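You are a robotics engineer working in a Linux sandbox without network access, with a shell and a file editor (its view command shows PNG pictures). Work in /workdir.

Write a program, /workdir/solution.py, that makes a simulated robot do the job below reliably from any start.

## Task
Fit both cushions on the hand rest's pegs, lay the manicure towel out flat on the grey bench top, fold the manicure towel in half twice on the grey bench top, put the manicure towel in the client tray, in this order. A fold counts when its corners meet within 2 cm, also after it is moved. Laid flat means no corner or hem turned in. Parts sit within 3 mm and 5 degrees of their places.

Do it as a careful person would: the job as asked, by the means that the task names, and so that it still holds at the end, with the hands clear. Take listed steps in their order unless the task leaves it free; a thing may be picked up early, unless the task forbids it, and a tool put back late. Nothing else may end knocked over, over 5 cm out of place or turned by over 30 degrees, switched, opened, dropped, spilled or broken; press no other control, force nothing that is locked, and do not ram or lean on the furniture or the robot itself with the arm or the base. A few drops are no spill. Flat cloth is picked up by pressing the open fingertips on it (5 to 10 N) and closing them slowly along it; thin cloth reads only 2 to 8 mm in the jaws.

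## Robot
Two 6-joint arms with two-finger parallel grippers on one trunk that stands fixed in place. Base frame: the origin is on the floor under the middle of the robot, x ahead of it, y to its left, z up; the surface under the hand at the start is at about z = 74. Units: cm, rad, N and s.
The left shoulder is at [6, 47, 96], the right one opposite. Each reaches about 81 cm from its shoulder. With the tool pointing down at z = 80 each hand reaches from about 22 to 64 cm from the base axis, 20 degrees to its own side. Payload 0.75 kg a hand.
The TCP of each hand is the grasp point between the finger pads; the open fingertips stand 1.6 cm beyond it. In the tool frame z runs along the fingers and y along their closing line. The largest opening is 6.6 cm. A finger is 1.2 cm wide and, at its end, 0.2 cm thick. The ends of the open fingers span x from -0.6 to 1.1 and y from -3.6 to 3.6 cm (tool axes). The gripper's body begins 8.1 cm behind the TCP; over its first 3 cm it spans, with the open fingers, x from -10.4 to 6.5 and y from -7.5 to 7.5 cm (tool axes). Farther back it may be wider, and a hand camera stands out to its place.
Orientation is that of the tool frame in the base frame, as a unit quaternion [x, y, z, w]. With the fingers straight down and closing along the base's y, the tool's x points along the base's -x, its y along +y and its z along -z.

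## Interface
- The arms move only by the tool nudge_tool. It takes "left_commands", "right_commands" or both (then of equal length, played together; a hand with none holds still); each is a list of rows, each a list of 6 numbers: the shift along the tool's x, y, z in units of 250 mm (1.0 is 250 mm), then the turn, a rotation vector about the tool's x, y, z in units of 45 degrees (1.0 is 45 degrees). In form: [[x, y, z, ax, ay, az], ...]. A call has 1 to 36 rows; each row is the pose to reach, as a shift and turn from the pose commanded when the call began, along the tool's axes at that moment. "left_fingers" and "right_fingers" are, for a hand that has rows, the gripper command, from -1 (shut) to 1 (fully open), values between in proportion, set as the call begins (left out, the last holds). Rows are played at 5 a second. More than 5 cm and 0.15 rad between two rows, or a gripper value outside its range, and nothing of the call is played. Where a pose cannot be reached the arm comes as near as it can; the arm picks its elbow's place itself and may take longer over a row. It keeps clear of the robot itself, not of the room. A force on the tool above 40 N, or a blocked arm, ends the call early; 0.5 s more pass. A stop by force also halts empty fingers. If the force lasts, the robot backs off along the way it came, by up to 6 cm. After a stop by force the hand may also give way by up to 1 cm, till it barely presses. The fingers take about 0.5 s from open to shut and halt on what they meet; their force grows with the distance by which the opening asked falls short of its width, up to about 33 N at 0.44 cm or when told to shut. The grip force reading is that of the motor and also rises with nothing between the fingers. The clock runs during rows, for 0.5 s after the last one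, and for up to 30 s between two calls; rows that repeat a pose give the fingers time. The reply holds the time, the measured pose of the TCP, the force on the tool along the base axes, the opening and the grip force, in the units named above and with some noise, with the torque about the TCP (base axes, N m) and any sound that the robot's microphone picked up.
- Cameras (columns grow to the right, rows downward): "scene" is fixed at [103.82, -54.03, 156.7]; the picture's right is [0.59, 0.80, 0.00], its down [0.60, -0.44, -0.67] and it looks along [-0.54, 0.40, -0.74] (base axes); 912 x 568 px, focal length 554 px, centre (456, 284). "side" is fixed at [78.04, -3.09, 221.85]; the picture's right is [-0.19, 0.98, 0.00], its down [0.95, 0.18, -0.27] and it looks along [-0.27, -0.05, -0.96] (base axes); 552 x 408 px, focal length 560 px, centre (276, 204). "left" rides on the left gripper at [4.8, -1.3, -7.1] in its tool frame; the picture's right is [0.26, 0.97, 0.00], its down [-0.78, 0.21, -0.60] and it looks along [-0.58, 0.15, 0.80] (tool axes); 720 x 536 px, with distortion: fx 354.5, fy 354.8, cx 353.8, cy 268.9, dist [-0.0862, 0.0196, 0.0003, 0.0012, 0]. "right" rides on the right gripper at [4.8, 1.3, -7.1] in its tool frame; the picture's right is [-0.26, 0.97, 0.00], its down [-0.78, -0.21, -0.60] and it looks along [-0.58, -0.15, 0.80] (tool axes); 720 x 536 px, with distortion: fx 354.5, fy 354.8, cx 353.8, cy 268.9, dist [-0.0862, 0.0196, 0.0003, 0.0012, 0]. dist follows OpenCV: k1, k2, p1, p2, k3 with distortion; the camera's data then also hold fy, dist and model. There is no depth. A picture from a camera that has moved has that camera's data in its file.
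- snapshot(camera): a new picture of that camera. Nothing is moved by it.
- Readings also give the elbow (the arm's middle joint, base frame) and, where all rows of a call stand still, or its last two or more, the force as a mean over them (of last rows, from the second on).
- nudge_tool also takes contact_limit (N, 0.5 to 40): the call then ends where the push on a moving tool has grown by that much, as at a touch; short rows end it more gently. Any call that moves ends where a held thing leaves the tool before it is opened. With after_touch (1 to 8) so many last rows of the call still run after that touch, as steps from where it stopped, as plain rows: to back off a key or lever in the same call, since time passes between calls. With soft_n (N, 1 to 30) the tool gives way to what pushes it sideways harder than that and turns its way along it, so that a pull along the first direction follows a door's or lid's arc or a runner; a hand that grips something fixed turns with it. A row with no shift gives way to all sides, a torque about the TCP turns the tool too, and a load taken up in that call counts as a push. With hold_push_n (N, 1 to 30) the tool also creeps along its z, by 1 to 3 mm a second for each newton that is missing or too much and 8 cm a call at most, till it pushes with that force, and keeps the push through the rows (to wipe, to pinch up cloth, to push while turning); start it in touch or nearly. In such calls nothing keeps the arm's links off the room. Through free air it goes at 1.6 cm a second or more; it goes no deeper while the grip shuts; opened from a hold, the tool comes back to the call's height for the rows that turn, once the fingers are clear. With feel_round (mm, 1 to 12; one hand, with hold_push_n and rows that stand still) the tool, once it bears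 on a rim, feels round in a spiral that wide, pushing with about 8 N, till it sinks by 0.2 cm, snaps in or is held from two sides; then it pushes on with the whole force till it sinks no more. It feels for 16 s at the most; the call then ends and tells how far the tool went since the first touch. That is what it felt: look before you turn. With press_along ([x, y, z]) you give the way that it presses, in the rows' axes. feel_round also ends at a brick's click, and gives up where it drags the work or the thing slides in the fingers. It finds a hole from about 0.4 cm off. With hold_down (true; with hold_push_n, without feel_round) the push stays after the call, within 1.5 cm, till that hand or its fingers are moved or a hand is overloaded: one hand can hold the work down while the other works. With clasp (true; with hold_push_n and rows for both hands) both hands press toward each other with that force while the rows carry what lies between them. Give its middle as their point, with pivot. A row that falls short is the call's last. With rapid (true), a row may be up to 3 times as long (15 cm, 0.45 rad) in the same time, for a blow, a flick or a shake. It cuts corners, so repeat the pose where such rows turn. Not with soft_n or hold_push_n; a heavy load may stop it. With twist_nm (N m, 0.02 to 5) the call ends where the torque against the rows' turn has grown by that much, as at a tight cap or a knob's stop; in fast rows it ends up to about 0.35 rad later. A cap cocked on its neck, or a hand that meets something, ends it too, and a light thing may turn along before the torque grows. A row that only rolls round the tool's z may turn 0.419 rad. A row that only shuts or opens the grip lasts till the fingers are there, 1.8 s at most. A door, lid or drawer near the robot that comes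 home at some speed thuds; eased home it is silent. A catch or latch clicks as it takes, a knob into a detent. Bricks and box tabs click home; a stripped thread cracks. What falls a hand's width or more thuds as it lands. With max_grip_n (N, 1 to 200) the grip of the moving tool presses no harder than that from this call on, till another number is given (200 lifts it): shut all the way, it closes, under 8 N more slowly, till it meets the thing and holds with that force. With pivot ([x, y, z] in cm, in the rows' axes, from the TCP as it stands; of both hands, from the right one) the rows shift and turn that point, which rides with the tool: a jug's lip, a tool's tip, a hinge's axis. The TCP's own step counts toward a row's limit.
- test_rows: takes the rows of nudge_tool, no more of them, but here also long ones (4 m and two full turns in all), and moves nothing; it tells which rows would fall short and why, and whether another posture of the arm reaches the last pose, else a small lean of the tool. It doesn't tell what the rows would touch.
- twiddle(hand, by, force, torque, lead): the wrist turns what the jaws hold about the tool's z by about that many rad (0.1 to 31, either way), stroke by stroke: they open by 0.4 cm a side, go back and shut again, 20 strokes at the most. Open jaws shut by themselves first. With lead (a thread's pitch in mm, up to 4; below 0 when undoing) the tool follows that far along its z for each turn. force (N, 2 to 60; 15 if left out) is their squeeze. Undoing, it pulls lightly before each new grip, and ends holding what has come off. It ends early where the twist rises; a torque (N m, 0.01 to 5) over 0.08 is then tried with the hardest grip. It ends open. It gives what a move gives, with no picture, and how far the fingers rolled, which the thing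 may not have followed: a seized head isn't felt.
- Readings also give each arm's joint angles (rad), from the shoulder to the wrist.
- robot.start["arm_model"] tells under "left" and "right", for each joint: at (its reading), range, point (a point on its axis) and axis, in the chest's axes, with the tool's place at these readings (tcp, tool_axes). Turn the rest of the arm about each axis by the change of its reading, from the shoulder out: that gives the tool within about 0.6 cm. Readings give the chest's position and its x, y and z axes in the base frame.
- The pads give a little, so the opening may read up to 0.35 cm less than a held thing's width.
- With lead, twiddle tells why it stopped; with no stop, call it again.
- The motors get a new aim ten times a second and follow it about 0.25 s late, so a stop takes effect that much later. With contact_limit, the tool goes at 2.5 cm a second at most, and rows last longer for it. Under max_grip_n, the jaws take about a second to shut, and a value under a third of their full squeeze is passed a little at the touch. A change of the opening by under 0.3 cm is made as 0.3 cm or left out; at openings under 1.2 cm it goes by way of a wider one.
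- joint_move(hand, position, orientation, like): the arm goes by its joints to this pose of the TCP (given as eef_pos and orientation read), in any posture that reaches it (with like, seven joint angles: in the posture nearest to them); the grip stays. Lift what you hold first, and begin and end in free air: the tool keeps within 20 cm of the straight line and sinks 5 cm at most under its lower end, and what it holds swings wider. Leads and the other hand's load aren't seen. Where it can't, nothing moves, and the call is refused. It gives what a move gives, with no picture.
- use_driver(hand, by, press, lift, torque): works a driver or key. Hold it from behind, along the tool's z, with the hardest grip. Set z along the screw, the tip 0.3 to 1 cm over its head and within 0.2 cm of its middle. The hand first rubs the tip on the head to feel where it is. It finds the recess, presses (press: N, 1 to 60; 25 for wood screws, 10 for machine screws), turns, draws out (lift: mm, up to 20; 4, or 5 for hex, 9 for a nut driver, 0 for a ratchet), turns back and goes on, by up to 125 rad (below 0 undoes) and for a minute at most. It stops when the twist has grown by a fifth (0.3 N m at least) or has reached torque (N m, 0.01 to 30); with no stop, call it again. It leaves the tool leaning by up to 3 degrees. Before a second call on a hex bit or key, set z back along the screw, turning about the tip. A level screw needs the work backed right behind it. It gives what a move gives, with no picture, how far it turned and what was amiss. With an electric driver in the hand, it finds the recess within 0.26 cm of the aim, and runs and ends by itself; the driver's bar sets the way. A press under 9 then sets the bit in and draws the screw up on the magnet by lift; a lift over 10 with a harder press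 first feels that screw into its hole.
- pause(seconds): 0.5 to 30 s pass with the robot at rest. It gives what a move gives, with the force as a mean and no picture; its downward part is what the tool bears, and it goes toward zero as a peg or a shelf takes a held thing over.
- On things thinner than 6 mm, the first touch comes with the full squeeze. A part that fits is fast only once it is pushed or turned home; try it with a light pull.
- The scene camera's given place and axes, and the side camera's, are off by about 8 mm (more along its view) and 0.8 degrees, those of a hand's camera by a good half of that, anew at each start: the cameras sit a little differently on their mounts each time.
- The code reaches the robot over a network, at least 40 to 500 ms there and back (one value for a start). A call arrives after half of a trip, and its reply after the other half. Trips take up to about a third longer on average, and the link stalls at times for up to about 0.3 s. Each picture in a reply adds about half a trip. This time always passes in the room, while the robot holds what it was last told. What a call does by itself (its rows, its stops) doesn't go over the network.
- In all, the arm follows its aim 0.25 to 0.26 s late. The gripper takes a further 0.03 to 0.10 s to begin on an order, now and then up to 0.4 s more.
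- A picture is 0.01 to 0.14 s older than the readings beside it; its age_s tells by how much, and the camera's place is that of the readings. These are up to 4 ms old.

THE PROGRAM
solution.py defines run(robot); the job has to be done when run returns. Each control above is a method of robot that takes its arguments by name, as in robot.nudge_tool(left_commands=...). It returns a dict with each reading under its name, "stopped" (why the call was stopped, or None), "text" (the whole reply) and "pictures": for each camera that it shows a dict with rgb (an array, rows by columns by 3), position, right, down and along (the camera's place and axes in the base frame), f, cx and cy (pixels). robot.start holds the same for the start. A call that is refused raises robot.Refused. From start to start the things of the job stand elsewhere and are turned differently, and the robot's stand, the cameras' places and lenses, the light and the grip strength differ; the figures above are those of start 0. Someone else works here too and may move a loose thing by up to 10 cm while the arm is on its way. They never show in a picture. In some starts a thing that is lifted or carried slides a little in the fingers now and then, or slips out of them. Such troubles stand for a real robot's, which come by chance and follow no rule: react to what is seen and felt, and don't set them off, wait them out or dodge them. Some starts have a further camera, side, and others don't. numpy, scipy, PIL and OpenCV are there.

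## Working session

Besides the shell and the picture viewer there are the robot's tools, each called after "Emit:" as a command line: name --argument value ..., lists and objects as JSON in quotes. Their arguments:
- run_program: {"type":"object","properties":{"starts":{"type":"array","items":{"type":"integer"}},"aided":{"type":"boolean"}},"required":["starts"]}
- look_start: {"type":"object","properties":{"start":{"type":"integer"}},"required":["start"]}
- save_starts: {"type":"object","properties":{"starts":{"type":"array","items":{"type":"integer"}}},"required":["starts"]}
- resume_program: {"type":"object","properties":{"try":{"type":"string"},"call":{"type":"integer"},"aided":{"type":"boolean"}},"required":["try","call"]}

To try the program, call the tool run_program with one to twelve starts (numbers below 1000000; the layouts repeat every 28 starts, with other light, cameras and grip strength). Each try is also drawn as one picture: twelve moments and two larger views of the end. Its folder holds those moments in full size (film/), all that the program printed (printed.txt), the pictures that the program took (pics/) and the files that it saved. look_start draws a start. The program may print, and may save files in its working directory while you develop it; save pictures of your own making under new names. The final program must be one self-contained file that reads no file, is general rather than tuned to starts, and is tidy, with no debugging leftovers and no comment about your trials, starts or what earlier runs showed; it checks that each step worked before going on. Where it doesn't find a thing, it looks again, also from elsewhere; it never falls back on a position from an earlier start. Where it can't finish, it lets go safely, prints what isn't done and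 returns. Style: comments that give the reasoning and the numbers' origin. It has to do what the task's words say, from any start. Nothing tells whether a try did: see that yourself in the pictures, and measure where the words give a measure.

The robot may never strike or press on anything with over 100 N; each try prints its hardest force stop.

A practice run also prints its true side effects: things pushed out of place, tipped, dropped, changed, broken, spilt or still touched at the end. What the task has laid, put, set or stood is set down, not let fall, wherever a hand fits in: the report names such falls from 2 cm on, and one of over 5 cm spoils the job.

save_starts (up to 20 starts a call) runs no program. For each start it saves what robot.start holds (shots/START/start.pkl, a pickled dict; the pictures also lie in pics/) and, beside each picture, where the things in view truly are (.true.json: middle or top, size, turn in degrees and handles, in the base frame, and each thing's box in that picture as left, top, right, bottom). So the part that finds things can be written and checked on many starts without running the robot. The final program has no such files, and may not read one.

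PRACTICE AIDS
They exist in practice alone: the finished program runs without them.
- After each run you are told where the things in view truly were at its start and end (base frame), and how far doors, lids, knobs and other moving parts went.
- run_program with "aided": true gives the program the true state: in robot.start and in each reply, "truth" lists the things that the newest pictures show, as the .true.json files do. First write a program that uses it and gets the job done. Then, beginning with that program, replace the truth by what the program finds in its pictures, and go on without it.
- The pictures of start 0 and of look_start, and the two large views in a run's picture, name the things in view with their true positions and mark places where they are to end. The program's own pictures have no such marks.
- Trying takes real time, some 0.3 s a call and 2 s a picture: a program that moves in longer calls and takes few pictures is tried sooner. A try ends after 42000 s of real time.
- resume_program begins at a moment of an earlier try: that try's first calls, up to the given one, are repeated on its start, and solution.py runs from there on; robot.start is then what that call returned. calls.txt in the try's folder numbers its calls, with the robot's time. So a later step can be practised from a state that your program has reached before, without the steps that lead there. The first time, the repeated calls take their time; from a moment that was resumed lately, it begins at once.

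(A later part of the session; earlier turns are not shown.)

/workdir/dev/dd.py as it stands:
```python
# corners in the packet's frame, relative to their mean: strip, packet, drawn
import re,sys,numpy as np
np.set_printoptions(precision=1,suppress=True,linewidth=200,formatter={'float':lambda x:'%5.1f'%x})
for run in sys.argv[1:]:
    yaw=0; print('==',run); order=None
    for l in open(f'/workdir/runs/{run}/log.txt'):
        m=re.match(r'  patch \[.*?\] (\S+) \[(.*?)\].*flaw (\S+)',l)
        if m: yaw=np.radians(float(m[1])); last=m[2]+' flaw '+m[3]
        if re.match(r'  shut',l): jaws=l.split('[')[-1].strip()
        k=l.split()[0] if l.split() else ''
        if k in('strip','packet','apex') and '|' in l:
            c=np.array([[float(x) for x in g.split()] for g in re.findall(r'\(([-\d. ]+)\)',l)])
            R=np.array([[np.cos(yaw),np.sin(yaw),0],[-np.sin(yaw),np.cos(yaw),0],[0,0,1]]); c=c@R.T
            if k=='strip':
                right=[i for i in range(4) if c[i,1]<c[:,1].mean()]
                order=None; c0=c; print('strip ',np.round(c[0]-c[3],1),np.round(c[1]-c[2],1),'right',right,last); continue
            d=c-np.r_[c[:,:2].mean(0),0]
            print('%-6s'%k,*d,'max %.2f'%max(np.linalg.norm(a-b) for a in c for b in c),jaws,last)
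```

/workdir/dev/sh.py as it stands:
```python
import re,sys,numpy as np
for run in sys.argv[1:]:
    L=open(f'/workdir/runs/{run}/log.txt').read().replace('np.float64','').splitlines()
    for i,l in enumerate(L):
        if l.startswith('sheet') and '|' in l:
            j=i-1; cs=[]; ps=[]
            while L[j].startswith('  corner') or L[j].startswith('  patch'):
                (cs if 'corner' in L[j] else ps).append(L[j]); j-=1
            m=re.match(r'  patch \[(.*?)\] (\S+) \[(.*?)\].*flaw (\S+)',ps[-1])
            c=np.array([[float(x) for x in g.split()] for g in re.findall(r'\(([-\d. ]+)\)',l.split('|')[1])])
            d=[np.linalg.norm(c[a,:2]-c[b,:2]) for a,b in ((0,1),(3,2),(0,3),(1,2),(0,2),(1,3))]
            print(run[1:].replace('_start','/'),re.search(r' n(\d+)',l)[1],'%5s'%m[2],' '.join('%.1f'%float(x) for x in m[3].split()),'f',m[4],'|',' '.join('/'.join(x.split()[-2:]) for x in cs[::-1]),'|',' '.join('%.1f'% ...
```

```bash
cd /workdir; for r in 083 084 085; do echo == $r; cut -c1-200 runs/${r}_start10/log.txt | grep -v "^tray\|route\|spotted\|wall\|slid"; done
```

```text
== 083
  ease 0.21 [np.float64(0.568303967612251), np.float64(0.35326934268226484)]
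  press left [ 0.08 -0.    0.63] level 0.5 roll 0.4 head -181 lean 20
  press right [0.05 0.04 0.46] level 0.5 roll 0.7 head -1 lean 10
  hover 0.37
  shut ('left', 'right') [0.43, 0.32]
  pinched n337 t504 w269 jaws 0.43 0.32 | (46.2 -21.6 0.2) (46.2 14.3 0.1) (45.9 14.6 0.1) (46.0 -21.7 0.1) open 0.46 top 2.5 D 0.24 0.42 35.90 36.30 36.20 36.00
  hanging n341 t512 w328 jaws 0.35 0.30 | (46.4 -3.8 5.8) (46.4 -1.7 6.5) (45.6 -3.7 5.6) (46.1 -3.8 5.5) open 0.06 top 25.4 D 0.42 2.33 2.21 0.52 0.83 2.35
  lay start n345 t518 w376 jaws 0.34 0.30 | (46.1 13.0 0.3) (46.3 14.6 1.9) (44.7 12.9 0.3) (45.9 13.0 0.1) open 0.06 top 19.6 D 0.28 2.83 2.27 1.22 1.40 2.44
  laid n348 t523 w423 jaws 0.34 0.32 | (44.4 3.2 0.5) (42.7 4.3 1.7) (42.2 3.0 0.3) (43.7 3.8 0.5) open 0.25 top 2.7 D 0.92 1.97 2.35 1.71 2.22 1.64
  patch [38.24 -5.75] 5.2 [14.24 19.87] 566 [-0.31 -0.22  0.01  0.21  0.3 ] flaw 0.29
packet n356 t540 w458 jaws 6.58 6.56 | (45.2 3.3 0.5) (43.6 4.7 1.7) (43.0 3.4 0.3) (44.6 4.1 0.5) open 0.27 top 2.7 D 1.00 2.00 2.44 1.76 2.21 1.67
  patch [38.06 -5.7 ] 6.0 [14.22 19.87] 597 [-0.31 -0.29 -0.05  0.38  0.59] flaw 0.56
[ 38.94 -14.71  74.98]
gripped n364 t549 w483 jaws 6.58 0.42 | (45.2 3.2 0.6) (43.7 4.2 1.6) (43.1 3.2 0.3) (44.7 3.9 0.5) open 0.26 top 3.5 D 0.87 1.75 2.06 1.76 2.12 1.52
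tilted n367 t552 w513 jaws 6.58 0.38 | (45.2 1.5 0.5) (43.6 2.2 1.6) (43.0 1.4 0.3) (44.6 2.1 0.5) open 0.25 top 5.4 D 0.85 1.64 2.06 1.76 2.21 1.49
down n370 t554 w530 jaws 6.58 0.38 | (45.2 1.4 0.5) (43.7 2.0 1.6) (43.1 1.4 0.3) (44.7 2.1 0.5) open 0.27 top 3.1 D 0.86 1.55 1.95 1.76 2.11 1.49
released n374 t557 w541 jaws 6.58 2.48 | (45.2 1.4 0.5) (43.7 2.1 1.6) (43.1 1.4 0.3) (44.7 2.1 0.5) open 0.27 top 2.6 D 0.86 1.59 1.99 1.76 2.11 1.49
  patch [37.94 -8.22] 7.4 [14.21 19.88] 569 [-0.36 -0.25 -0.02  0.28  0.51] flaw 0.43
[ 39.02 -16.77  75.19]
gripped n406 t606 w627 jaws 6.58 0.42 | (45.2 1.5 0.6) (43.7 2.2 1.6) (43.1 1.4 0.3) (44.7 2.1 0.6) open 0.26 top 3.0 D 0.78 1.64 1.93 1.77 2.12 1.42
draw [ 51.42 -53.12] 107.8951181474732 116.32492345519518 1.0172965401033092
drawing n409 t608 w642 jaws 6.58 0.42 | (45.3 -4.0 0.5) (43.8 -3.5 1.6) (43.2 -4.2 0.3) (44.7 -3.4 0.5) open 0.26 top 4.3 D 0.85 1.59 1.93 1.71 2.12 1.42
drawing n411 t611 w663 jaws 6.58 0.42 | (49.1 -19.7 0.6) (47.5 -19.4 1.5) (47.0 -20.2 0.3) (48.4 -19.2 0.5) open 0.25 top 6.4 D 0.87 1.53 1.86 1.73 2.18 1.36
drawing n413 t614 w685 jaws 6.58 0.42 | (53.0 -32.8 0.7) (51.8 -33.0 0.9) (51.3 -32.8 0.7) (52.7 -32.7 0.7) open 0.26 top 3.5 D 0.32 0.57 1.23 1.40 1.70 0.97
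drawn n416 t617 w695 jaws 6.58 2.51 | (53.0 -32.8 0.7) (51.8 -32.9 0.9) (51.3 -32.8 0.7) (52.6 -32.6 0.8) open 0.27 top 2.9 D 0.46 0.55 1.22 1.32 1.70 0.86
  patch [ 48.48 -44.58] 20.3 [14.21 19.99] 559 [-0.35 -0.27  0.02  0.25  0.42] flaw 0.35
packet n420 t621 w703 jaws 6.58 6.58 | (53.0 -32.8 0.7) (51.8 -32.9 0.9) (51.3 -32.8 0.7) (52.6 -32.6 0.8) open 0.27 top 2.9 D 0.46 0.55 1.22 1.32 1.70 0.86
== 084
  ease 0.21 [np.float64(0.568303967612251), np.float64(0.35326934268226484)]
  press left [ 0.02 -0.    0.61] level 0.3 roll 0.4 head -181 lean 20
  press right [0.05 0.08 0.45] level 0.3 roll 0.2 head -1 lean 10
  hover 0.35
  shut ('left', 'right') [0.45, 0.3]
  pinched n341 t506 w279 jaws 0.45 0.30 | (46.2 -21.5 0.2) (46.2 14.1 0.1) (45.9 14.4 0.1) (46.0 -21.6 0.1) open 0.46 top 2.5 D 0.24 0.42 35.60 36.00 35.90 35.70
  hanging n345 t514 w348 jaws 0.35 0.30 | (45.7 -5.9 5.8) (45.4 -3.5 5.9) (44.9 -4.6 5.6) (45.4 -5.9 5.5) open 0.06 top 25.1 D 0.42 1.24 2.42 1.40 1.54 2.43
  lay start n349 t520 w400 jaws 0.34 0.29 | (42.2 18.5 0.3) (41.0 20.3 0.4) (39.6 18.6 0.8) (41.6 18.4 0.1) open 0.09 top 20.4 D 0.64 2.24 2.17 2.13 2.65 2.01
  laid n352 t525 w444 jaws 0.34 0.29 | (47.2 7.7 0.2) (47.7 8.7 0.1) (46.6 9.9 0.1) (46.6 8.8 0.1) open 0.25 top 2.8 D 1.26 1.63 1.12 1.10 2.28 1.10
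rehang n354 t529 w484 jaws 0.34 0.27 | (48.0 18.7 8.2) (48.0 20.5 10.5) (47.1 18.8 8.4) (48.3 19.0 7.9) open 0.08 top 26.4 D 0.52 2.85 2.92 1.32 0.93 3.02
  lay start n358 t534 w518 jaws 0.34 0.29 | (47.7 19.0 3.8) (47.7 19.7 6.3) (46.1 19.0 4.0) (47.5 19.0 3.5) open 0.07 top 22.3 D 0.36 2.89 2.60 1.49 1.61 2.89
  laid n361 t538 w554 jaws 0.34 0.30 | (46.1 8.5 0.5) (44.5 10.8 0.2) (44.4 10.7 0.1) (45.4 9.9 0.3) open 0.25 top 2.9 D 1.58 0.17 2.82 1.30 2.81 1.28
  tilt [ 0.13 -0.1  -0.99] [-0.05 -0.1  -0.99]
  patch [38.52  0.45] 4.6 [14.27 19.77] 549 [-0.48 -0.3   0.01  0.36  0.73] flaw 0.62
packet n369 t554 w593 jaws 6.59 6.59 | (46.1 8.5 0.5) (44.5 10.8 0.2) (44.4 10.7 0.1) (45.4 9.8 0.3) open 0.27 top 1.9 D 1.49 0.17 2.82 1.36 2.81 1.35
  patch [38.4   0.28] 4.1 [14.24 19.76] 598 [-0.54 -0.38 -0.1   0.04  0.13] flaw 0.47
[38.88 -8.84 74.83]
gripped n377 t563 w617 jaws 6.59 0.50 | (46.1 8.3 0.5) (44.6 10.2 0.2) (44.4 10.3 0.1) (45.4 9.5 0.3) open 0.26 top 2.3 D 1.40 0.24 2.44 1.30 2.66 1.07
tilted n379 t567 w645 jaws 6.59 0.43 | (46.7 4.2 0.5) (45.1 5.9 0.3) (44.9 6.1 0.1) (46.0 5.4 0.3) open 0.25 top 5.8 D 1.40 0.35 2.34 1.32 2.65 1.03
down n381 t569 w660 jaws 6.59 0.42 | (46.8 2.3 0.4) (45.3 3.5 0.3) (45.1 3.9 0.1) (46.1 3.4 0.1) open 0.26 top 1.8 D 1.34 0.49 1.92 1.12 2.35 0.83
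released n384 t572 w670 jaws 6.59 2.53 | (46.8 2.3 0.5) (45.3 3.5 0.3) (45.1 3.9 0.1) (46.1 3.4 0.2) open 0.27 top 1.8 D 1.34 0.49 1.93 1.12 2.37 0.81
  patch [38.87 -6.72] 3.3 [14.23 19.77] 583 [-0.51 -0.48 -0.01  0.2   0.23] flaw 0.50
[ 39.29 -15.69  74.75]
gripped n393 t583 w698 jaws 6.59 0.30 | (46.6 1.9 0.5) (45.2 1.5 0.6) (44.7 3.2 0.2) (45.8 3.0 0.2) open 0.25 top 2.9 D 1.39 1.82 1.46 1.12 2.32 1.66
tilted n395 t587 w721 jaws 6.59 0.30 | (45.4 -2.4 0.5) (44.2 -3.4 0.6) (43.4 -1.6 0.2) (44.7 -1.6 0.3) open 0.24 top 6.7 D 1.08 2.01 1.57 1.30 2.17 1.89
down n397 t589 w735 jaws 6.59 0.29 | (45.5 -3.6 0.5) (44.2 -4.7 0.6) (43.4 -2.8 0.3) (44.8 -2.8 0.4) open 0.27 top 2.6 D 1.07 2.08 1.71 1.40 2.26 2.00
released n400 t592 w749 jaws 6.59 2.50 | (45.5 -3.6 0.5) (44.2 -4.7 0.6) (43.4 -2.8 0.3) (44.8 -2.8 0.4) open 0.27 top 2.1 D 1.07 2.08 1.71 1.40 2.26 2.00
== 085
  ease 0.21 [np.float64(0.568303967612251), np.float64(0.35326934268226484)]
  press left [ 0.02 -0.    0.61] level 0.3 roll 0.4 head -181 lean 20
  press right [0.05 0.08 0.45] level 0.3 roll 0.2 head -1 lean 10
  hover 0.35
  shut ('left', 'right') [0.45, 0.3]
  pinched n341 t506 w275 jaws 0.45 0.30 | (46.2 -21.5 0.2) (46.2 14.1 0.1) (45.9 14.4 0.1) (46.0 -21.6 0.1) open 0.46 top 2.5 D 0.24 0.42 35.60 36.00 35.90 35.70
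  hanging n345 t514 w333 jaws 0.35 0.30 | (47.2 -3.5 6.3) (47.0 -1.1 7.0) (46.3 -2.8 6.4) (46.9 -3.5 6.0) open 0.06 top 25.8 D 0.42 1.93 2.51 1.00 1.14 2.60
  lay start n349 t520 w378 jaws 0.35 0.29 | (46.4 13.5 1.9) (46.9 14.6 3.6) (45.0 13.5 1.9) (46.2 13.6 1.5) open 0.07 top 20.8 D 0.46 2.78 2.09 1.27 1.40 2.43
  laid n352 t525 w436 jaws 0.34 0.34 | (43.9 3.2 0.2) (43.8 4.1 0.1) (42.4 4.6 0.1) (43.0 4.3 0.1) open 0.25 top 2.5 D 1.42 1.49 0.91 0.67 2.05 0.82
[array([ 33.84, -14.31,  75.2 ]), array([ 45.2 , -13.94,  75.29])]
left off n358 t539 w541 jaws 6.54 0.37 | (44.7 3.2 0.1) (44.7 4.1 0.1) (43.4 4.7 0.1) (44.0 4.3 0.1) open 0.26 top 2.2 D 1.30 1.43 0.90 0.72 1.98 0.73
tilted n360 t541 w558 jaws 6.54 0.29 | (45.5 1.9 0.1) (45.6 2.7 0.1) (44.3 3.3 0.1) (44.9 2.9 0.1) open 0.25 top 5.0 D 1.17 1.43 0.81 0.72 1.84 0.73
down n362 t543 w572 jaws 6.54 0.30 | (45.9 1.0 0.1) (46.1 1.6 0.1) (44.9 2.4 0.1) (45.4 1.9 0.1) open 0.26 top 2.3 D 1.03 1.44 0.63 0.71 1.72 0.76
released n365 t546 w587 jaws 6.54 2.51 | (45.9 1.0 0.1) (46.1 1.7 0.1) (44.8 2.4 0.1) (45.4 2.0 0.1) open 0.26 top 2.4 D 1.12 1.48 0.73 0.72 1.78 0.76
  patch [39.16 -8.01] 3.4 [14.05 20.14] 555 [-0.71 -0.25  0.01  0.18  0.6 ] flaw 0.60
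packet n369 t550 w596 jaws 6.54 6.59 | (45.9 1.0 0.1) (46.1 1.7 0.1) (44.8 2.4 0.1) (45.4 2.0 0.1) open 0.26 top 2.4 D 1.12 1.48 0.73 0.72 1.78 0.76
1.839037914052125
[ 34.18 -17.71  75.16]
gripped n375 t558 w625 jaws 6.54 0.38 | (45.7 0.8 0.1) (45.5 1.4 0.1) (44.4 2.2 0.2) (45.2 1.7 0.1) open 0.25 top 2.6 D 1.03 1.36 0.63 0.95 1.91 0.42
tilted n377 t562 w655 jaws 6.54 0.34 | (45.4 -0.3 0.2) (45.2 0.3 0.2) (44.1 1.1 0.2) (44.8 0.7 0.1) open 0.25 top 4.9 D 1.17 1.36 0.63 0.81 1.91 0.57
down n379 t564 w672 jaws 6.54 0.32 | (44.8 -0.6 0.2) (44.5 -0.1 0.3) (43.4 0.7 0.2) (44.2 0.3 0.2) open 0.27 top 2.4 D 1.08 1.36 0.59 0.89 1.91 0.51
released n382 t567 w683 jaws 6.54 2.53 | (44.9 -0.6 0.2) (44.6 -0.1 0.2) (43.5 0.7 0.2) (44.3 0.3 0.1) open 0.27 top 2.4 D 1.09 1.36 0.58 0.90 1.91 0.51
  patch [ 38.65 -10.48] 7.8 [13.91 20.32] 552 [-0.38 -0.19 -0.01  0.28  0.45] flaw 0.43
packet n386 t572 w693 jaws 6.54 6.56 | (44.9 -0.6 0.2) (44.6 -0.1 0.2) (43.5 0.7 0.2) (44.3 0.3 0.1) open 0.27 top 2.4 D 1.09 1.36 0.58 0.90 1.91 0.51
```

```bash
cd /workdir; cat src/70_cushions.py
```

```text
# ---------------------------------------------------------------- the cushions

GRIP_HEIGHT = 1.3       # fingertips over a cushion's underside: on its straight sides
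HELD_WIDTH = (3.6, 5.4)     # what the jaws read on a cushion; it gives by about 0.9
CUSHION_HALF = (CUSHION[0] / 2, CUSHION[1] / 2)
CARRY_HEIGHT = PLATE_TOP + PEG_HEIGHT + GRIP_HEIGHT + 2.0
SEATS = (1, -1)         # the far one first, so that the hand need not reach over a cushion

HELD_BIAS = 0.13        # a squeezed cushion's outline puts it this much too near the camera
# The holes catch the pegs from about 1.5 mm off: aim at the middle, then on rings that far apart.
PECKS = [np.zeros(2)] * 2 + [radius * direction(2 * np.pi * (k * 3 % count) / count)
                             for radius, count in ((0.15, 7), (0.3, 10)) for k in range(count)]

# How far a pose may differ from the guess: shift, turn, and the share of the width.
STANDING = np.array([5.0, 5.0, 0.3, 0.01, 0.01, 0.5, 0.01])
HELD = np.array([0.6, 0.2, 0.3, 0.01, 0.06, 0.03, 0.2])     # it can slide and swing in the jaws
SEATED = np.array([0.5, 0.5, 1.0, 0.05, 0.1, 0.05, 0.01])


def rest_obstacle(rig, height=PLATE_TOP + CUSHION[2]):
    return rig.values["rest"], REST_HALF, height


def seat_pose(rig, seat):
    """Where a cushion's underside belongs; seat +1 is the one farther from the left arm."""
    middle, along = seat_frame(rig)
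    return Pose(middle + np.r_[seat * SEAT_OFFSET * direction(along), 0], about_z(along))


def spot_cushions(rig, view, seated):
    """Rough places of the loose cushions in a view, best seen first."""
    places = []
    for contour, points, area in sorted(blobs(view, "cushion", CUSHION[2] / 2), key=lambda b: -b[2]):
        raised = view.on_plane(contour, PLATE_TOP + CUSHION[2] / 2).mean(0)
        if area > 18 and all(norm(raised - seat_pose(rig, s).p[:2]) > 3 for s in seated):
            places.append(oblong(points)[0])
    return places


def nearest_green(view, cushion):
    """The green patch that is nearest to where a cushion would show, in a list if there is one."""
    target = tuple(view.pixels(cushion.apply([0, 0, CUSHION[2] / 2]))[0])
    contours = [c for c in view.contours("cushion") if len(c) > 100]
    return sorted(contours, key=lambda c: cv2.pointPolygonTest(c.astype(np.float32), target, True))[-1:]


def fit_cushion_outline(view, guess, spread, others=()):
    """A cushion's pose from its outline near a guess, and the misfit in pixels.

    Edge points that may belong to other cushions, given by their poses, are left out.
    """
    points = view.edge_points("cushion", nearest_green(view, guess))
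    for pose in others:
        points = points[outline_misfit(CUSHION_SHAPE, view.pose.inverse() @ pose, points, 9) > 6]
    if len(points) < 40:
        return guess, np.inf
    in_camera = view.pose.inverse() @ guess

    def misfit(values, scale):
        change = values["change"]
        shape = [CUSHION_SHAPE[0] * [1, 1 + change[6], 1]]
        return outline_misfit(shape, in_camera @ small_pose(change[:6]), points, scale)
    values = {"change": np.zeros(7)}
    robust_fit([(["change"], misfit)], values, {"change": (0, spread)}, (25, 6, 2))
    return guess @ small_pose(values["change"][:6]), np.percentile(np.abs(misfit(values, 2)), 65)


def measure_standing(view, guess):
    """The pose of the cushion that stands near a guess, whose turn may be far off."""
    guesses = [guess] + [flat_pose(oblong(view.on_plane(c, CUSHION[2] / 2))[0])
                         for c in nearest_green(view, guess)]
    for turn in (0, np.pi / 3, -np.pi / 3):
        for start in guesses:
            pose, misfit = fit_cushion_outline(view, start @ flat_pose([0, 0, turn], 0), STANDING)
            if misfit < 2.5 and abs(pose.p[2] - BENCH_Z) < 0.8:
                return flat_pose([*pose.p[:2], angle_of(pose.R[:, 0])], pose.p[2])
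    raise Failed("no upright cushion is where it was seen")


def measure_held(rig, view, held, seated):
    """The held cushion's pose in the tool frame."""
    if rig.arms["left"].opening < HELD_WIDTH[0]:
        raise Failed("the cushion has slipped out of the fingers")
    tool = rig.pose("left")
    pose, misfit = fit_cushion_outline(view, tool @ held, HELD, [seat_pose(rig, s) for s in seated])
    if misfit > 8:
        raise Failed("the cushion is not to be seen in the fingers")
    return tool.inverse() @ pose


def plan_cushion_grip(rig, cushion, seat, obstacles):
    """The grip that suits both a cushion's place and its seat: score, tool pose, held pose."""
    arm, options = rig.arms["left"], []
    for turn in (0, np.pi):
        turned = cushion @ flat_pose([0, 0, turn], 0)
        for lean in np.radians([20, 10, 30, 0, 40]):
            held = tip_pose(GRIP_HEIGHT * UP, tool_axes(0, lean)).inverse()
            grip, seated = turned @ held.inverse(), seat_pose(rig, seat) @ held.inverse()
            ease = min(arm.ease(pose.shifted(lift * UP))
                       for pose, lift in ((grip, 0), (grip, 11), (seated, 0), (seated, 5)))
            room = clearance(grip, MAX_OPENING, obstacles)
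            options.append((min(ease, 0.6) + min(room, 1.5) / 2 - 0.3 * abs(lean - 0.33)
                            - 9 * (ease < 0), grip, held))
    return max(options, key=lambda option: option[0])


def grip_cushion(rig, grip):
    """From over a cushion, come down round it and shut the jaws."""
    rig.settle("left", grip.shifted(3.0 * UP), 0.15)
    rig.move("left", grip, speed=1.0)
    rig.settle("left", grip, 0.15)
    rig.grip("left", 0)
    if not HELD_WIDTH[0] < rig.arms["left"].opening < HELD_WIDTH[1]:
        raise Failed(f"the jaws closed to {rig.arms['left'].opening} cm, not on the cushion")


def pick_cushion(rig, seat, seated):
    """Find a loose cushion and grip it; its pose in the tool frame."""
    places = next(filter(None, (spot_cushions(rig, v, seated) for v in views_from_anywhere(rig))), None)
    if places is None:
        raise Failed("no loose cushion is to be seen")
    rest = rest_obstacle(rig, PLATE_TOP + (CUSHION[2] if seated else PEG_HEIGHT))
    choices = [(flat_pose(place), [rest] + [(p, CUSHION_HALF, CUSHION[2]) for p in places if p is not place])
               for place in places]
    cushion, obstacles = max(choices, key=lambda c: plan_cushion_grip(rig, c[0], seat, c[1])[0])
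    rig.rise(["left"], 12)
    heading = angle_of(cushion.p - rig.arms["left"].shoulder)
    rig.travel({"left": rig.gaze("left", cushion.p + 2 * UP, heading, 0, 26)},
               grips={"left": MAX_OPENING})
    # Each look is closer than the last, and shows whether somebody has moved it meanwhile.
    for lift in (9.0, 3.4, None):
        before, cushion = cushion, measure_standing(rig.look("left"), cushion)
        score, grip, held = plan_cushion_grip(rig, cushion, seat, obstacles)
        if score < -5:
            raise Failed("the cushion is out of reach")
        if lift is not None:
            rig.travel({"left": grip.shifted(lift * UP)})
    if norm(cushion.p - before.p) > 1.5:
        raise Failed("the cushion has been moved")
    grip_cushion(rig, grip)
    return held


def peck(rig, home):
    """Lower the held cushion onto the pegs with a few newtons; whether it went over them.

    Nothing slides while it bears, so the loose rest is not dragged.
    """
    rig.settle("left", home.shifted((PEG_HEIGHT + 1.0) * UP), 0.25)
    rig.settle("left", home.shifted((PEG_HEIGHT + 0.4) * UP), 0.08)
    over = rig.pose("left").p - home.p  # DEBUG
    rig.move("left", home.shifted(-0.2 * UP), speed=0.35, pressing=True)
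    down = rig.pose("left").p - home.p  # DEBUG
    if PEG_HEIGHT - 0.45 < rig.pose("left").p[2] - home.p[2] < PEG_HEIGHT - 0.05:
        # The pegs' chamfers have caught the holes' rims: a wiggle breaks the friction there.
        rig.play({"left": [Pose(home.p - 0.4 * UP, about_z(turn) @ home.R)
                           for turn in np.repeat([0.04, -0.04, 0.04, -0.04, 0], 2)]}, pressing=True)
    log("  over", over, "down", down, "then", rig.pose("left").p - home.p, rig.robot.n, rig.arms["left"].force)  # DEBUG
    return rig.pose("left").p[2] - home.p[2] < PEG_HEIGHT - 0.45


def push_on_pegs(rig, seat, held, seated):
    """Carry the held cushion over its pegs, find them and press it home."""
    rig.rise(["left"], GRIP_HEIGHT + 1.2, speed=1.0)
    held = measure_held(rig, rig.look("left"), held, [])
    rig.rise(["left"], CARRY_HEIGHT + (CUSHION[2] - PEG_HEIGHT if seated else 0))
    over = seat_pose(rig, seat) @ held.inverse()
    rig.travel({"left": over.shifted((rig.pose("left").p[2] - over.p[2]) * UP)})
    for count, offset in enumerate(PECKS):
        target = seat_pose(rig, seat) @ flat_pose([*(offset - [HELD_BIAS, 0]), 0], 0)
        rig.move("left", (target @ held.inverse()).shifted((PEG_HEIGHT + 1.0) * UP), speed=1.5)
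        if count % 3 == 0:
            view = rig.look("left")
            held = measure_held(rig, view, held, seated)
            offsets = [rest_offset(rig, v) or 0 for v in (view, rig.look("scene"))]
            log("rest offsets", offsets)  # DEBUG
            if max(offsets) > 0.9:
                raise Failed("the hand rest has been moved")
        home = target @ held.inverse()
        if not peck(rig, home):
            continue
        # The arm gives by 1 cm for 5 to 15 N, by its posture.
        rig.play({"left": [home.shifted(-depth * UP) for depth in (0.6, 0.9, 1.2, 1.2, 1.2, 0.7, 0.2)]},
                 pressing=True)
        held = measure_held(rig, rig.look("left"), held, seated)
        gap = (rig.pose("left") @ held).p[2] - target.p[2]
        log("in grip", (rig.pose("left") @ held).p - target.p, "pecks", count + 1)  # DEBUG
        if gap < -0.8:
            raise Failed("the hand rest is not under the cushion")
        if gap < 0.5:
            return
    raise Failed("the cushion does not go onto its pegs")


def fit_cushion(rig, seat, seated):
    """Fit one cushion, or else set it down again where it was taken from."""
    held = pick_cushion(rig, seat, seated)
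    taken_at = rig.pose("left")
    try:
        push_on_pegs(rig, seat, held, seated)
    except Failed:
        if rig.arms["left"].opening > HELD_WIDTH[0]:
            rig.rise(["left"], CARRY_HEIGHT + CUSHION[2], speed=1.5)
            rig.travel({"left": taken_at.shifted((rig.pose("left").p[2] - taken_at.p[2]) * UP)})
            rig.move("left", taken_at, speed=1.0)
        raise
    finally:
        rig.grip("left", MAX_OPENING)
        rig.rise(["left"], 14, speed=1.5)


def view_rest(rig):
    """The left hand's views of the rest, along it and from the side."""
    middle, along = seat_frame(rig)
    rig.rise(["left"], 14)
    views = []
    for heading in (along, along + np.pi / 2):
        poses = (rig.gaze("left", middle, heading, np.radians(lean), 26) for lean in (10, 20, 0, 30))
        pose = max(poses, key=lambda p: min(rig.arms["left"].ease(p), 0.5) - 9 * (p.p[0] < 22))
        rig.travel({"left": pose}, grips={"left": MAX_OPENING})
        views.append(rig.look("left"))
    return views


def seated_cushions(rig):
    """The seats that bear a cushion within the task's 3 mm and 5 degrees."""
    views = view_rest(rig)
    if not track_rest(rig, views):
        rig.park(["left"])
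        rig.values["rest"] = find_rest(views_from_anywhere(rig))
        views = view_rest(rig)
        if not track_rest(rig, views):
            raise Failed("the hand rest's outline is not to be made out")
    seated = []
    for seat in SEATS:
        pose, misfit = fit_cushion_outline(views[-1], seat_pose(rig, seat), SEATED,
                                           [seat_pose(rig, -seat)])
        off = seat_pose(rig, seat).inverse() @ pose
        log("seat", seat, off.p, np.degrees(rotvec(off.R)), misfit)  # DEBUG
        # On its pegs it cannot be aside, so only height and tilt are judged closely.
        if misfit < 4 and norm(off.p[:2]) < 1.0 and off.p[2] < 0.3 and norm(rotvec(off.R)) < 0.087:
            seated.append(seat)
    return seated


def fit_cushions(rig):
    seated = []
    for _ in range(7):
        try:
            fit_cushion(rig, next(s for s in SEATS if s not in seated), seated)
        except Failed as trouble:
            print("Trying again:", trouble)
        seated = seated_cushions(rig)
        if len(seated) == len(SEATS):
            return
    raise Failed(f"only {len(seated)} of the two cushions could be fitted")
```

```bash
cd /workdir; python3 dev/dd.py 078_start0 078_start5 079_start4 079_start10 079_start28 079_start1 079_start7 079_start14 080_start1 080_start7 080_start14 080_start31 080_start43 080_start47 2>&1 | cut -c1-170; python3 dev/sh.py 079_start1 079_start4 079_start7 079_start10 079_start14 079_start28 080_start1 080_start7 080_start14 080_start31 080_start43 080_start47 2>&1 | cut -c1-190 | head -90
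```

```text
== 078_start0
strip  [ -0.5  -0.3   0.0] [ -0.2   0.0  -0.4] right [0, 3] 14.15 39.93 flaw 0.26
strip  [ -0.3  -0.2   0.0] [  0.0  -0.1  -0.4] right [0, 3] 13.98 39.15 flaw 0.78
packet [  0.1  -0.0   0.2] [ -0.5   0.4   0.3] [  0.0   0.3   0.8] [  0.4  -0.6   0.1] max 1.37 0.38, 0.38] 13.89 19.6  flaw 0.40
== 078_start5
strip  [  0.4  -0.1   0.1] [  0.3  -0.1  -0.1] right [0, 3] 13.95 39.73 flaw 0.58
packet [  0.8  -1.0   0.2] [ -0.2   0.5   0.8] [ -0.5   0.9   0.8] [  0.0  -0.4   0.3] max 2.36 0.31, 0.48] 14.09 19.96 flaw 0.48
apex   [  0.9  -0.9   0.2] [ -0.5   0.4   0.9] [ -0.5   0.9   0.8] [  0.1  -0.3   0.4] max 2.35 1.3] 14.09 19.96 flaw 0.57
packet [  0.8  -0.5   0.6] [ -0.6  -0.1   1.2] [ -0.5   0.7   1.2] [  0.3  -0.2   0.8] max 1.90 1.3] 13.99 18.98 flaw 1.08
== 079_start4
strip  [ -0.5  -0.1  -0.1] [  0.1   0.1  -0.6] right [0, 3] 13.87 39.92 flaw 0.50
packet [ -0.2  -0.2   0.2] [ -0.6   1.1   0.5] [  0.7   0.3   0.9] [  0.1  -1.2   0.2] max 2.45 0.39, 0.48] 14.27 19.95 flaw 0.74
apex   [ -0.2  -0.2   0.2] [ -0.6   1.1   0.5] [  0.5   0.3   0.8] [  0.3  -1.2   0.2] max 2.44 0.33] 14.28 19.95 flaw 0.43
packet [  0.2  -0.4   0.6] [ -0.4   0.9   0.9] [ -0.2   0.5   1.3] [  0.5  -0.9   0.5] max 2.05 0.33] 13.68 19.57 flaw 0.79
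== 079_start10
strip  [  0.4  -0.1   0.1] [  0.4  -0.4   0.0] right [0, 3] 13.97 40.09 flaw 0.39
packet [  0.8  -0.9   0.2] [ -0.2   0.3   0.1] [ -0.7   0.8   0.1] [  0.0  -0.2   0.1] max 2.34 0.45, 0.37] 14.   20.11 flaw 0.45
apex   [  1.0  -0.8   0.4] [ -0.5   0.0   0.4] [ -0.7   0.8   0.1] [  0.1  -0.0   0.3] max 2.36 0.62] 14.   20.11 flaw 0.60
packet [  1.4  -0.0   0.9] [ -0.8  -0.7   1.0] [ -1.3   0.5   0.7] [  0.7   0.2   0.8] max 2.73 0.62] 13.7  19.66 flaw 1.29
== 079_start28
strip  [ -0.7  -0.1   0.0] [ -0.2  -0.1  -0.6] right [0, 3] 14.11 39.92 flaw 0.42
packet [ -1.6  -0.4   0.1] [  0.6   0.2   1.3] [  0.9   0.8   1.9] [  0.1  -0.6   0.4] max 3.27 0.28, 0.3] 14.09 19.71 flaw 0.79
apex   [ -1.5  -0.2   0.1] [  0.6   0.2   1.3] [  0.8   0.7   2.0] [  0.2  -0.6   0.5] max 3.15 3.71] 14.1  19.71 flaw 1.06
packet [ -1.4   0.9   0.6] [  0.6  -0.4   0.8] [  0.6  -0.4   1.4] [  0.2  -0.1   0.8] max 2.50 3.71] 13.45 19.13 flaw 0.89
== 079_start1
== 079_start7
== 079_start14
== 080_start1
strip  [  0.4  -0.0   0.1] [  0.4  -0.5   0.3] right [0, 3] 14.05 39.84 flaw 0.54
strip  [  0.2   0.1   0.1] [  0.3  -0.4   0.3] right [0, 3] 13.95 38.04 flaw 0.76
strip  [  0.1   0.0   0.1] [  0.3  -0.5   0.3] right [0, 3] 13.92 36.27 flaw 0.95
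packet [ -1.2  -1.2   0.1] [  1.6   0.4   0.4] [  1.4   0.7   0.1] [ -1.8   0.2   0.1] max 3.43 0.63, 0.36] 14.71 20.34 flaw 1.32
apex   [ -1.0  -1.2   0.1] [  1.5   0.4   0.4] [  1.4   0.7   0.1] [ -1.9   0.1   0.1] max 3.45 0.49] 14.72 20.34 flaw 1.38
packet [ -0.5  -0.7   0.5] [  1.3   0.2   0.8] [  1.2   0.6   0.5] [ -2.0  -0.0   0.6] max 3.26 0.49] 13.88 20.02 flaw 1.39
== 080_start7
strip  [  0.0  -0.6   1.4] [ -0.8  -0.5   0.1] right [1, 2] 13.72 39.89 flaw 1.44
strip  [  0.1  -0.9   1.4] [ -0.4  -0.4   0.2] right [1, 2] 14.06 37.56 flaw 1.22
packet [  0.7  -1.4   2.1] [  0.3  -0.0   0.1] [ -0.2   0.7   0.2] [ -0.9   0.7   0.4] max 3.11 0.85, 0.55] 14.06 20.04 flaw 0.58
apex   [  0.7  -1.2   2.0] [  0.4  -0.1   0.1] [ -0.1   0.7   0.2] [ -1.0   0.6   0.4] max 2.97 0.3] 14.06 20.04 flaw 0.69
packet [  0.4  -1.6   2.2] [  0.6   1.1   0.5] [ -0.1   0.2   0.7] [ -1.0   0.3   0.9] max 3.19 0.3] 13.44 19.44 flaw 1.04
== 080_start14
strip  [ -0.5  -0.3  -0.3] [  0.0  -0.1  -0.2] right [0, 3] 14.08 40.36 flaw 0.54
strip  [ -0.5  -1.5  -0.4] [  0.1   0.0  -0.2] right [0, 3] 14.12 38.35 flaw 1.55
strip  [ -0.3  -1.2  -0.3] [  0.1   0.0  -0.2] right [0, 3] 14.02 37.7  flaw 1.71
strip  [ -0.5  -1.6  -0.3] [  0.2   0.0  -0.2] right [0, 3] 14.17 37.39 flaw 2.15
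packet [ -1.7   1.8   0.3] [  0.7  -0.7   0.1] [  1.2  -0.8   0.4] [ -0.2  -0.4   0.1] max 3.96 0.35, 0.34] 14.45 20.29 flaw 1.07
apex   [ -1.9   1.7   0.3] [  0.8  -0.6   0.1] [  1.2  -0.7   0.6] [ -0.1  -0.4   0.1] max 3.90 0.18] 14.44 20.29 flaw 1.10
packet [ -1.8   1.5   1.0] [  0.6  -1.0   0.7] [  0.6  -1.0   1.0] [  0.6   0.5   0.5] max 3.52 0.18] 13.65 19.92 flaw 0.86
== 080_start31
== 080_start43
strip  [ -0.2   1.0   0.5] [  0.2  -0.0   0.5] right [0, 3] 13.68 39.76 flaw 0.42
strip  [  0.0   1.1   0.5] [ -0.1   0.2   0.7] right [0, 3] 13.54 38.14 flaw 1.26
strip  [  0.7   1.8   0.3] [ -0.4   0.5   0.6] right [0, 3] 13.65 38.81 flaw 1.13
strip  [  0.9   2.0   0.3] [ -0.4   0.5   0.6] right [0, 3] 13.64 38.8  flaw 1.06
strip  [  0.8   2.1   0.3] [  0.3  -0.5   0.5] right [0, 3] 13.84 37.1  flaw 0.77
== 080_start47
strip  [ -2.6  -0.9   0.3] [  0.4  -1.0  -0.1] right [0, 3] 13.79 39.58 flaw 0.54
strip  [ -2.1  -0.6   0.4] [  0.4  -1.2  -0.2] right [0, 3] 13.88 39.28 flaw 0.34
strip  [ -0.8   0.0   0.3] [  0.3  -0.9   0.0] right [0, 3] 13.82 38.89 flaw 0.40
strip  [ -0.8   0.1   0.3] [  0.5  -0.9  -0.1] right [0, 3] 13.83 38.75 flaw 0.77
strip  [  0.1   0.8   0.2] [  0.7  -1.2  -0.3] right [0, 3] 13.85 38.63 flaw 0.54
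79/1 252   2.8 27.2 38.8 f 12.67 |  | 33.4 32.5 1.5 10.5 33.9 31.8 z 0.7 0.1 0.1 0.1 o0.35 t3.8 
79/1 295  -2.9 27.0 38.0 f 13.11 |  | 24.5 36.7 6.0 7.3 31.6 29.5 z 1.1 0.1 0.9 1.7 o0.34 t3.5 
79/4 295   0.3 26.6 36.1 f 2.22 |  | 36.6 38.5 26.9 20.0 44.6 43.7 z 1.1 0.1 0.1 0.1 o0.88 t3.1 
79/4 337  -4.1 24.6 39.2 f 5.12 |  | 39.1 39.0 16.2 9.6 39.4 42.6 z 0.3 0.1 0.6 0.3 o0.72 t1.8 
79/4 382   0.6 27.7 39.7 f 0.35 | 0.02/-0.02 0.18/0.17 0.10/0.05 0.35/0.22 | 39.6 39.3 27.5 27.4 48.1 48.0 z 0.1 0.1 0.6 0.1 o1.0 t0.7 OK
79/7 273  -0.5 24.0 38.2 f 2.90 |  | 35.3 39.5 18.8 27.2 44.3 43.0 z 0.6 0.1 0.3 0.3 o0.81 t3.0 
79/7 318  -0.1 25.3 39.8 f 0.40 |  | 38.7 39.6 23.1 23.2 45.9 45.1 z 0.1 0.1 0.3 0.2 o0.91 t1.5 
79/7 359  -1.0 25.6 39.7 f 0.43 |  | 38.9 39.7 23.1 23.6 45.8 45.6 z 0.1 0.1 0.4 0.2 o0.93 t1.4 
79/7 404 -10.4 25.6 39.5 f 2.39 |  | 39.2 39.1 20.8 23.7 45.8 44.2 z 0.1 0.1 0.5 0.3 o0.89 t1.9 
79/7 449  -3.0 25.5 39.5 f 0.80 |  | 39.1 38.7 23.2 23.5 45.6 45.1 z 0.1 0.1 0.1 0.3 o0.9 t1.2 
79/7 495  -3.7 25.3 39.5 f 3.92 |  | 39.0 36.7 22.8 23.7 45.4 43.4 z 0.1 0.1 0.1 0.3 o0.83 t3.1 
79/10 225  -5.4 27.2 38.1 f 2.63 |  | 31.7 38.9 25.3 26.9 42.3 45.1 z 0.9 0.1 1.9 0.1 o0.89 t2.6 
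79/10 269   0.9 27.6 39.7 f 0.27 | 0.11/0.09 0.13/0.07 0.07/0.03 0.23/0.20 | 39.4 39.5 27.4 27.3 48.1 48.0 z 0.1 0.1 1.2 0.1 o1.0 t1.2 OK
79/14 227   0.6 25.0 39.7 f 2.00 |  | 39.3 36.6 23.7 23.3 45.9 43.3 z 0.5 0.1 0.1 0.1 o0.84 t3.1 
79/14 274   0.1 27.7 39.9 f 0.83 | 0.25/0.19 0.26/0.23 0.07/0.07 1.42/0.99 | 39.5 37.4 25.7 27.4 48.0 45.4 z 0.1 0.1 0.3 0.1 o0.99 t0.8 
79/14 294   0.2 27.6 39.9 f 0.84 | 0.22/0.17 0.24/0.20 0.02/-0.02 1.36/0.97 | 39.5 37.3 25.7 27.4 47.9 45.4 z 0.1 0.1 0.3 0.1 o1.0 t0.7 
79/14 314   0.5 27.7 39.8 f 0.86 | 0.21/0.15 0.26/0.22 0.03/-0.03 1.39/0.99 | 39.5 37.1 25.8 27.5 47.9 45.4 z 0.1 0.1 0.3 0.1 o1.0 t0.7 
79/14 360  -0.4 27.8 40.0 f 0.80 | 0.07/0.02 0.23/0.16 0.03/0.00 1.40/0.99 | 39.5 37.5 26.0 27.4 48.0 45.7 z 0.1 0.1 0.3 0.1 o0.99 t0.7 
79/14 379  -0.5 27.7 40.1 f 0.82 | 0.05/0.03 0.20/0.16 0.04/-0.02 1.45/1.03 | 39.5 37.5 25.8 27.4 47.9 45.7 z 0.1 0.1 0.3 0.1 o0.99 t0.7 
79/14 398  -0.5 27.7 40.1 f 0.83 | 0.05/-0.01 0.24/0.17 0.04/-0.02 1.43/1.04 | 39.5 37.6 25.8 27.4 47.9 45.8 z 0.1 0.1 0.3 0.1 o0.99 t0.7 
79/14 444  -0.1 27.9 40.1 f 0.87 | 0.17/0.11 0.19/0.12 0.01/-0.01 1.39/0.98 | 39.7 37.5 26.0 27.6 48.1 45.8 z 0.1 0.1 0.3 0.1 o0.99 t0.6 
79/14 463  -0.4 27.7 40.2 f 0.84 | 0.14/0.09 0.13/0.12 0.11/0.09 1.45/1.04 | 39.7 37.8 25.7 27.6 48.1 45.8 z 0.1 0.1 0.3 0.1 o0.99 t0.8 
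79/14 482   0.2 27.8 40.1 f 0.82 | 0.16/0.11 0.24/0.16 0.03/-0.03 1.43/1.03 | 39.7 37.4 25.9 27.6 48.0 45.8 z 0.1 0.1 0.3 0.1 o1.0 t0.6 
79/14 529   0.1 27.8 40.1 f 0.81 | 0.11/0.07 0.22/0.13 0.02/-0.02 1.37/0.98 | 39.7 37.6 26.1 27.5 48.1 45.9 z 0.1 0.1 0.2 0.1 o1.0 t0.6 
79/28 230   0.9 26.5 38.5 f 1.24 |  | 39.5 37.7 26.8 26.7 47.5 46.4 z 0.8 0.1 1.5 0.1 o0.94 t1.5 
79/28 274  -3.0 27.5 39.8 f 0.61 | 0.12/-0.10 0.13/-0.04 0.44/0.41 0.12/0.09 | 39.4 39.4 27.3 27.5 47.9 48.0 z 0.6 0.1 0.7 0.1 o0.99 t0.7 OK
80/1 267  -0.2 27.0 35.0 f 1.94 |  | 35.8 35.0 27.3 17.6 39.1 44.0 z 0.1 0.1 0.1 0.1 o0.84 t2.9 
80/1 307  -5.9 21.8 37.4 f 1.52 |  | 38.5 36.6 19.3 15.2 39.3 43.1 z 0.7 0.5 0.1 0.1 o0.72 t3.4 
80/1 350   9.3 27.8 39.0 f 2.38 | 0.22/0.17 4.24/2.30 0.33/0.28 0.44/0.37 | 38.5 34.7 27.1 26.9 43.4 47.4 z 1.1 0.1 3.3 0.4 o0.96 t3.4 
80/1 390  -1.2 24.1 39.8 f 0.88 |  | 39.2 38.7 20.8 20.4 43.8 44.3 z 1.3 0.3 0.9 0.1 o0.87 t1.3 
80/1 438  -1.0 27.8 39.8 f 0.62 | 0.11/-0.11 0.39/0.33 0.18/0.10 0.12/0.07 | 39.1 39.6 27.5 27.8 48.5 47.7 z 0.1 0.2 0.4 0.1 o0.99 t0.6 OK
80/7 257  -2.2 25.8 38.7 f 5.59 |  | 32.4 39.4 23.9 26.3 42.6 44.7 z 2.0 0.1 0.1 0.1 o0.8 t4.1 
80/7 305  -0.1 27.4 39.4 f 0.62 | 0.28/0.25 0.44/0.41 0.22/0.14 0.05/0.03 | 39.3 38.1 27.5 26.8 47.0 47.6 z 1.4 0.1 0.9 0.1 o0.96 t1.4 OK
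80/14 237   1.9 26.8 38.2 f 1.22 |  | 38.8 37.2 26.7 25.2 46.6 45.4 z 0.7 1.0 0.1 0.1 o0.93 t2.1 
80/14 284   0.4 27.8 39.7 f 0.85 | 0.17/0.12 0.19/0.15 0.17/-0.14 0.02/0.01 | 39.6 39.1 27.4 27.3 48.3 47.6 z 0.3 0.6 0.1 0.2 o1.0 t0.7 
80/14 327   0.2 27.7 39.8 f 0.80 | 0.22/0.14 0.20/0.19 0.21/-0.16 0.00/-0.00 | 39.7 39.1 27.5 27.1 48.3 47.6 z 0.2 0.5 0.1 0.2 o1.0 t0.8 OK
80/31 288 -10.0 24.9 39.1 f 3.75 |  | 39.5 35.9 17.0 26.6 47.4 38.3 z 0.1 0.1 1.0 0.2 o0.88 t2.1 
80/31 335   8.2 27.3 39.1 f 2.24 | 0.05/-0.05 4.06/2.85 0.13/0.15 0.11/0.07 | 39.1 34.1 23.1 26.6 47.7 40.1 z 0.1 0.1 1.1 0.1 o0.96 t1.4 
80/31 378   1.3 24.9 39.6 f 2.74 |  | 39.5 36.8 17.9 17.1 44.1 39.8 z 0.2 0.6 0.1 3.6 o0.81 t3.6 
80/31 422  -3.0 23.9 39.6 f 4.02 |  | 39.2 34.0 24.8 27.1 47.8 41.5 z 0.1 1.1 0.1 0.1 o0.87 t2.0 
80/31 466   8.6 27.6 39.3 f 3.25 | 4.68/3.08 2.21/1.64 0.04/-0.00 0.35/0.22 | 36.3 34.2 24.6 27.1 45.6 41.8 z 2.9 1.1 0.1 0.1 o0.88 t2.9 
80/31 486   8.2 27.4 39.3 f 3.18 | 4.86/3.34 2.27/1.61 0.01/-0.01 0.37/0.24 | 36.4 33.8 23.7 27.0 45.2 41.2 z 2.9 1.1 0.1 0.1 o0.87 t2.9 
80/43 254   1.7 26.9 37.9 f 1.21 |  | 38.7 37.6 27.1 24.6 47.5 44.6 z 0.7 0.1 1.5 0.1 o0.92 t2.2 
80/43 303  -1.1 26.9 39.5 f 1.23 | 0.14/0.17 0.09/0.11 1.73/1.74 0.04/0.04 | 39.2 39.1 23.4 27.1 45.5 47.6 z 0.1 0.1 0.1 0.1 o0.94 t1.7 
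80/43 320  -1.3 26.6 39.5 f 1.07 |  | 39.1 39.1 23.7 27.1 45.6 47.5 z 0.1 0.1 0.1 0.1 o0.94 t1.7 
80/43 364  -1.9 26.8 39.5 f 1.14 | 0.20/-0.20 0.10/0.07 1.47/1.44 0.04/0.08 | 39.1 39.2 23.6 27.4 45.6 47.8 z 0.1 0.1 0.1 0.1 o0.94 t1.6 
80/43 382  -1.8 26.9 39.5 f 1.18 | 0.18/-0.18 0.09/0.07 1.25/1.22 0.09/0.11 | 39.0 39.2 23.8 27.4 45.7 47.8 z 0.1 0.1 0.1 0.1 o0.94 t1.6 
80/43 428   1.4 22.9 39.7 f 0.70 |  | 38.8 39.3 17.2 19.0 42.6 43.5 z 0.8 0.3 0.8 0.7 o0.81 t1.7 
80/43 471  -0.7 27.7 39.8 f 0.55 | 0.02/-0.02 0.21/0.13 0.11/0.08 0.45/0.36 | 38.8 39.6 27.3 27.5 47.9 47.7 z 0.5 0.5 0.3 0.3 o0.98 t1.0 OK
80/47 232   0.7 27.0 35.8 f 2.87 |  | 37.4 35.5 21.0 20.6 41.3 42.7 z 0.2 0.1 0.1 1.5 o0.76 t3.8 
80/47 271  -5.0 21.9 39.0 f 3.01 |  | 39.0 34.8 19.2 16.1 39.7 41.9 z 0.4 0.1 3.4 1.1 o0.73 t3.7 
80/47 314   5.3 26.4 39.2 f 1.64 |  | 39.6 37.4 26.0 23.7 47.6 43.9 z 0.4 0.1 1.1 0.1 o0.95 t1.7 
80/47 359   5.0 26.1 39.4 f 1.76 |  | 37.6 37.6 26.0 25.7 47.6 43.5 z 0.4 0.1 1.0 0.1 o0.94 t1.5 
80/47 400   0.8 25.8 39.4 f 4.83 |  | 38.2 38.1 16.8 14.9 43.0 39.4 z 0.3 0.3 0.4 0.9 o0.78 t3.0 
80/47 445  -0.6 27.6 39.6 f 0.35 | 0.11/0.16 0.25/0.20 0.78/0.55 0.23/0.16 | 39.1 38.8 26.6 27.2 48.0 46.7 z 0.1 0.1 0.1 1.2 o1.0 t1.2 
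80/47 463  -0.8 27.6 39.6 f 0.39 | 0.11/0.13 0.26/0.21 0.28/0.21 0.23/0.16 | 39.2 39.4 27.2 27.2 48.0 47.6 z 0.1 0.1 0.1 1.2 o1.0 t1.2 OK
```

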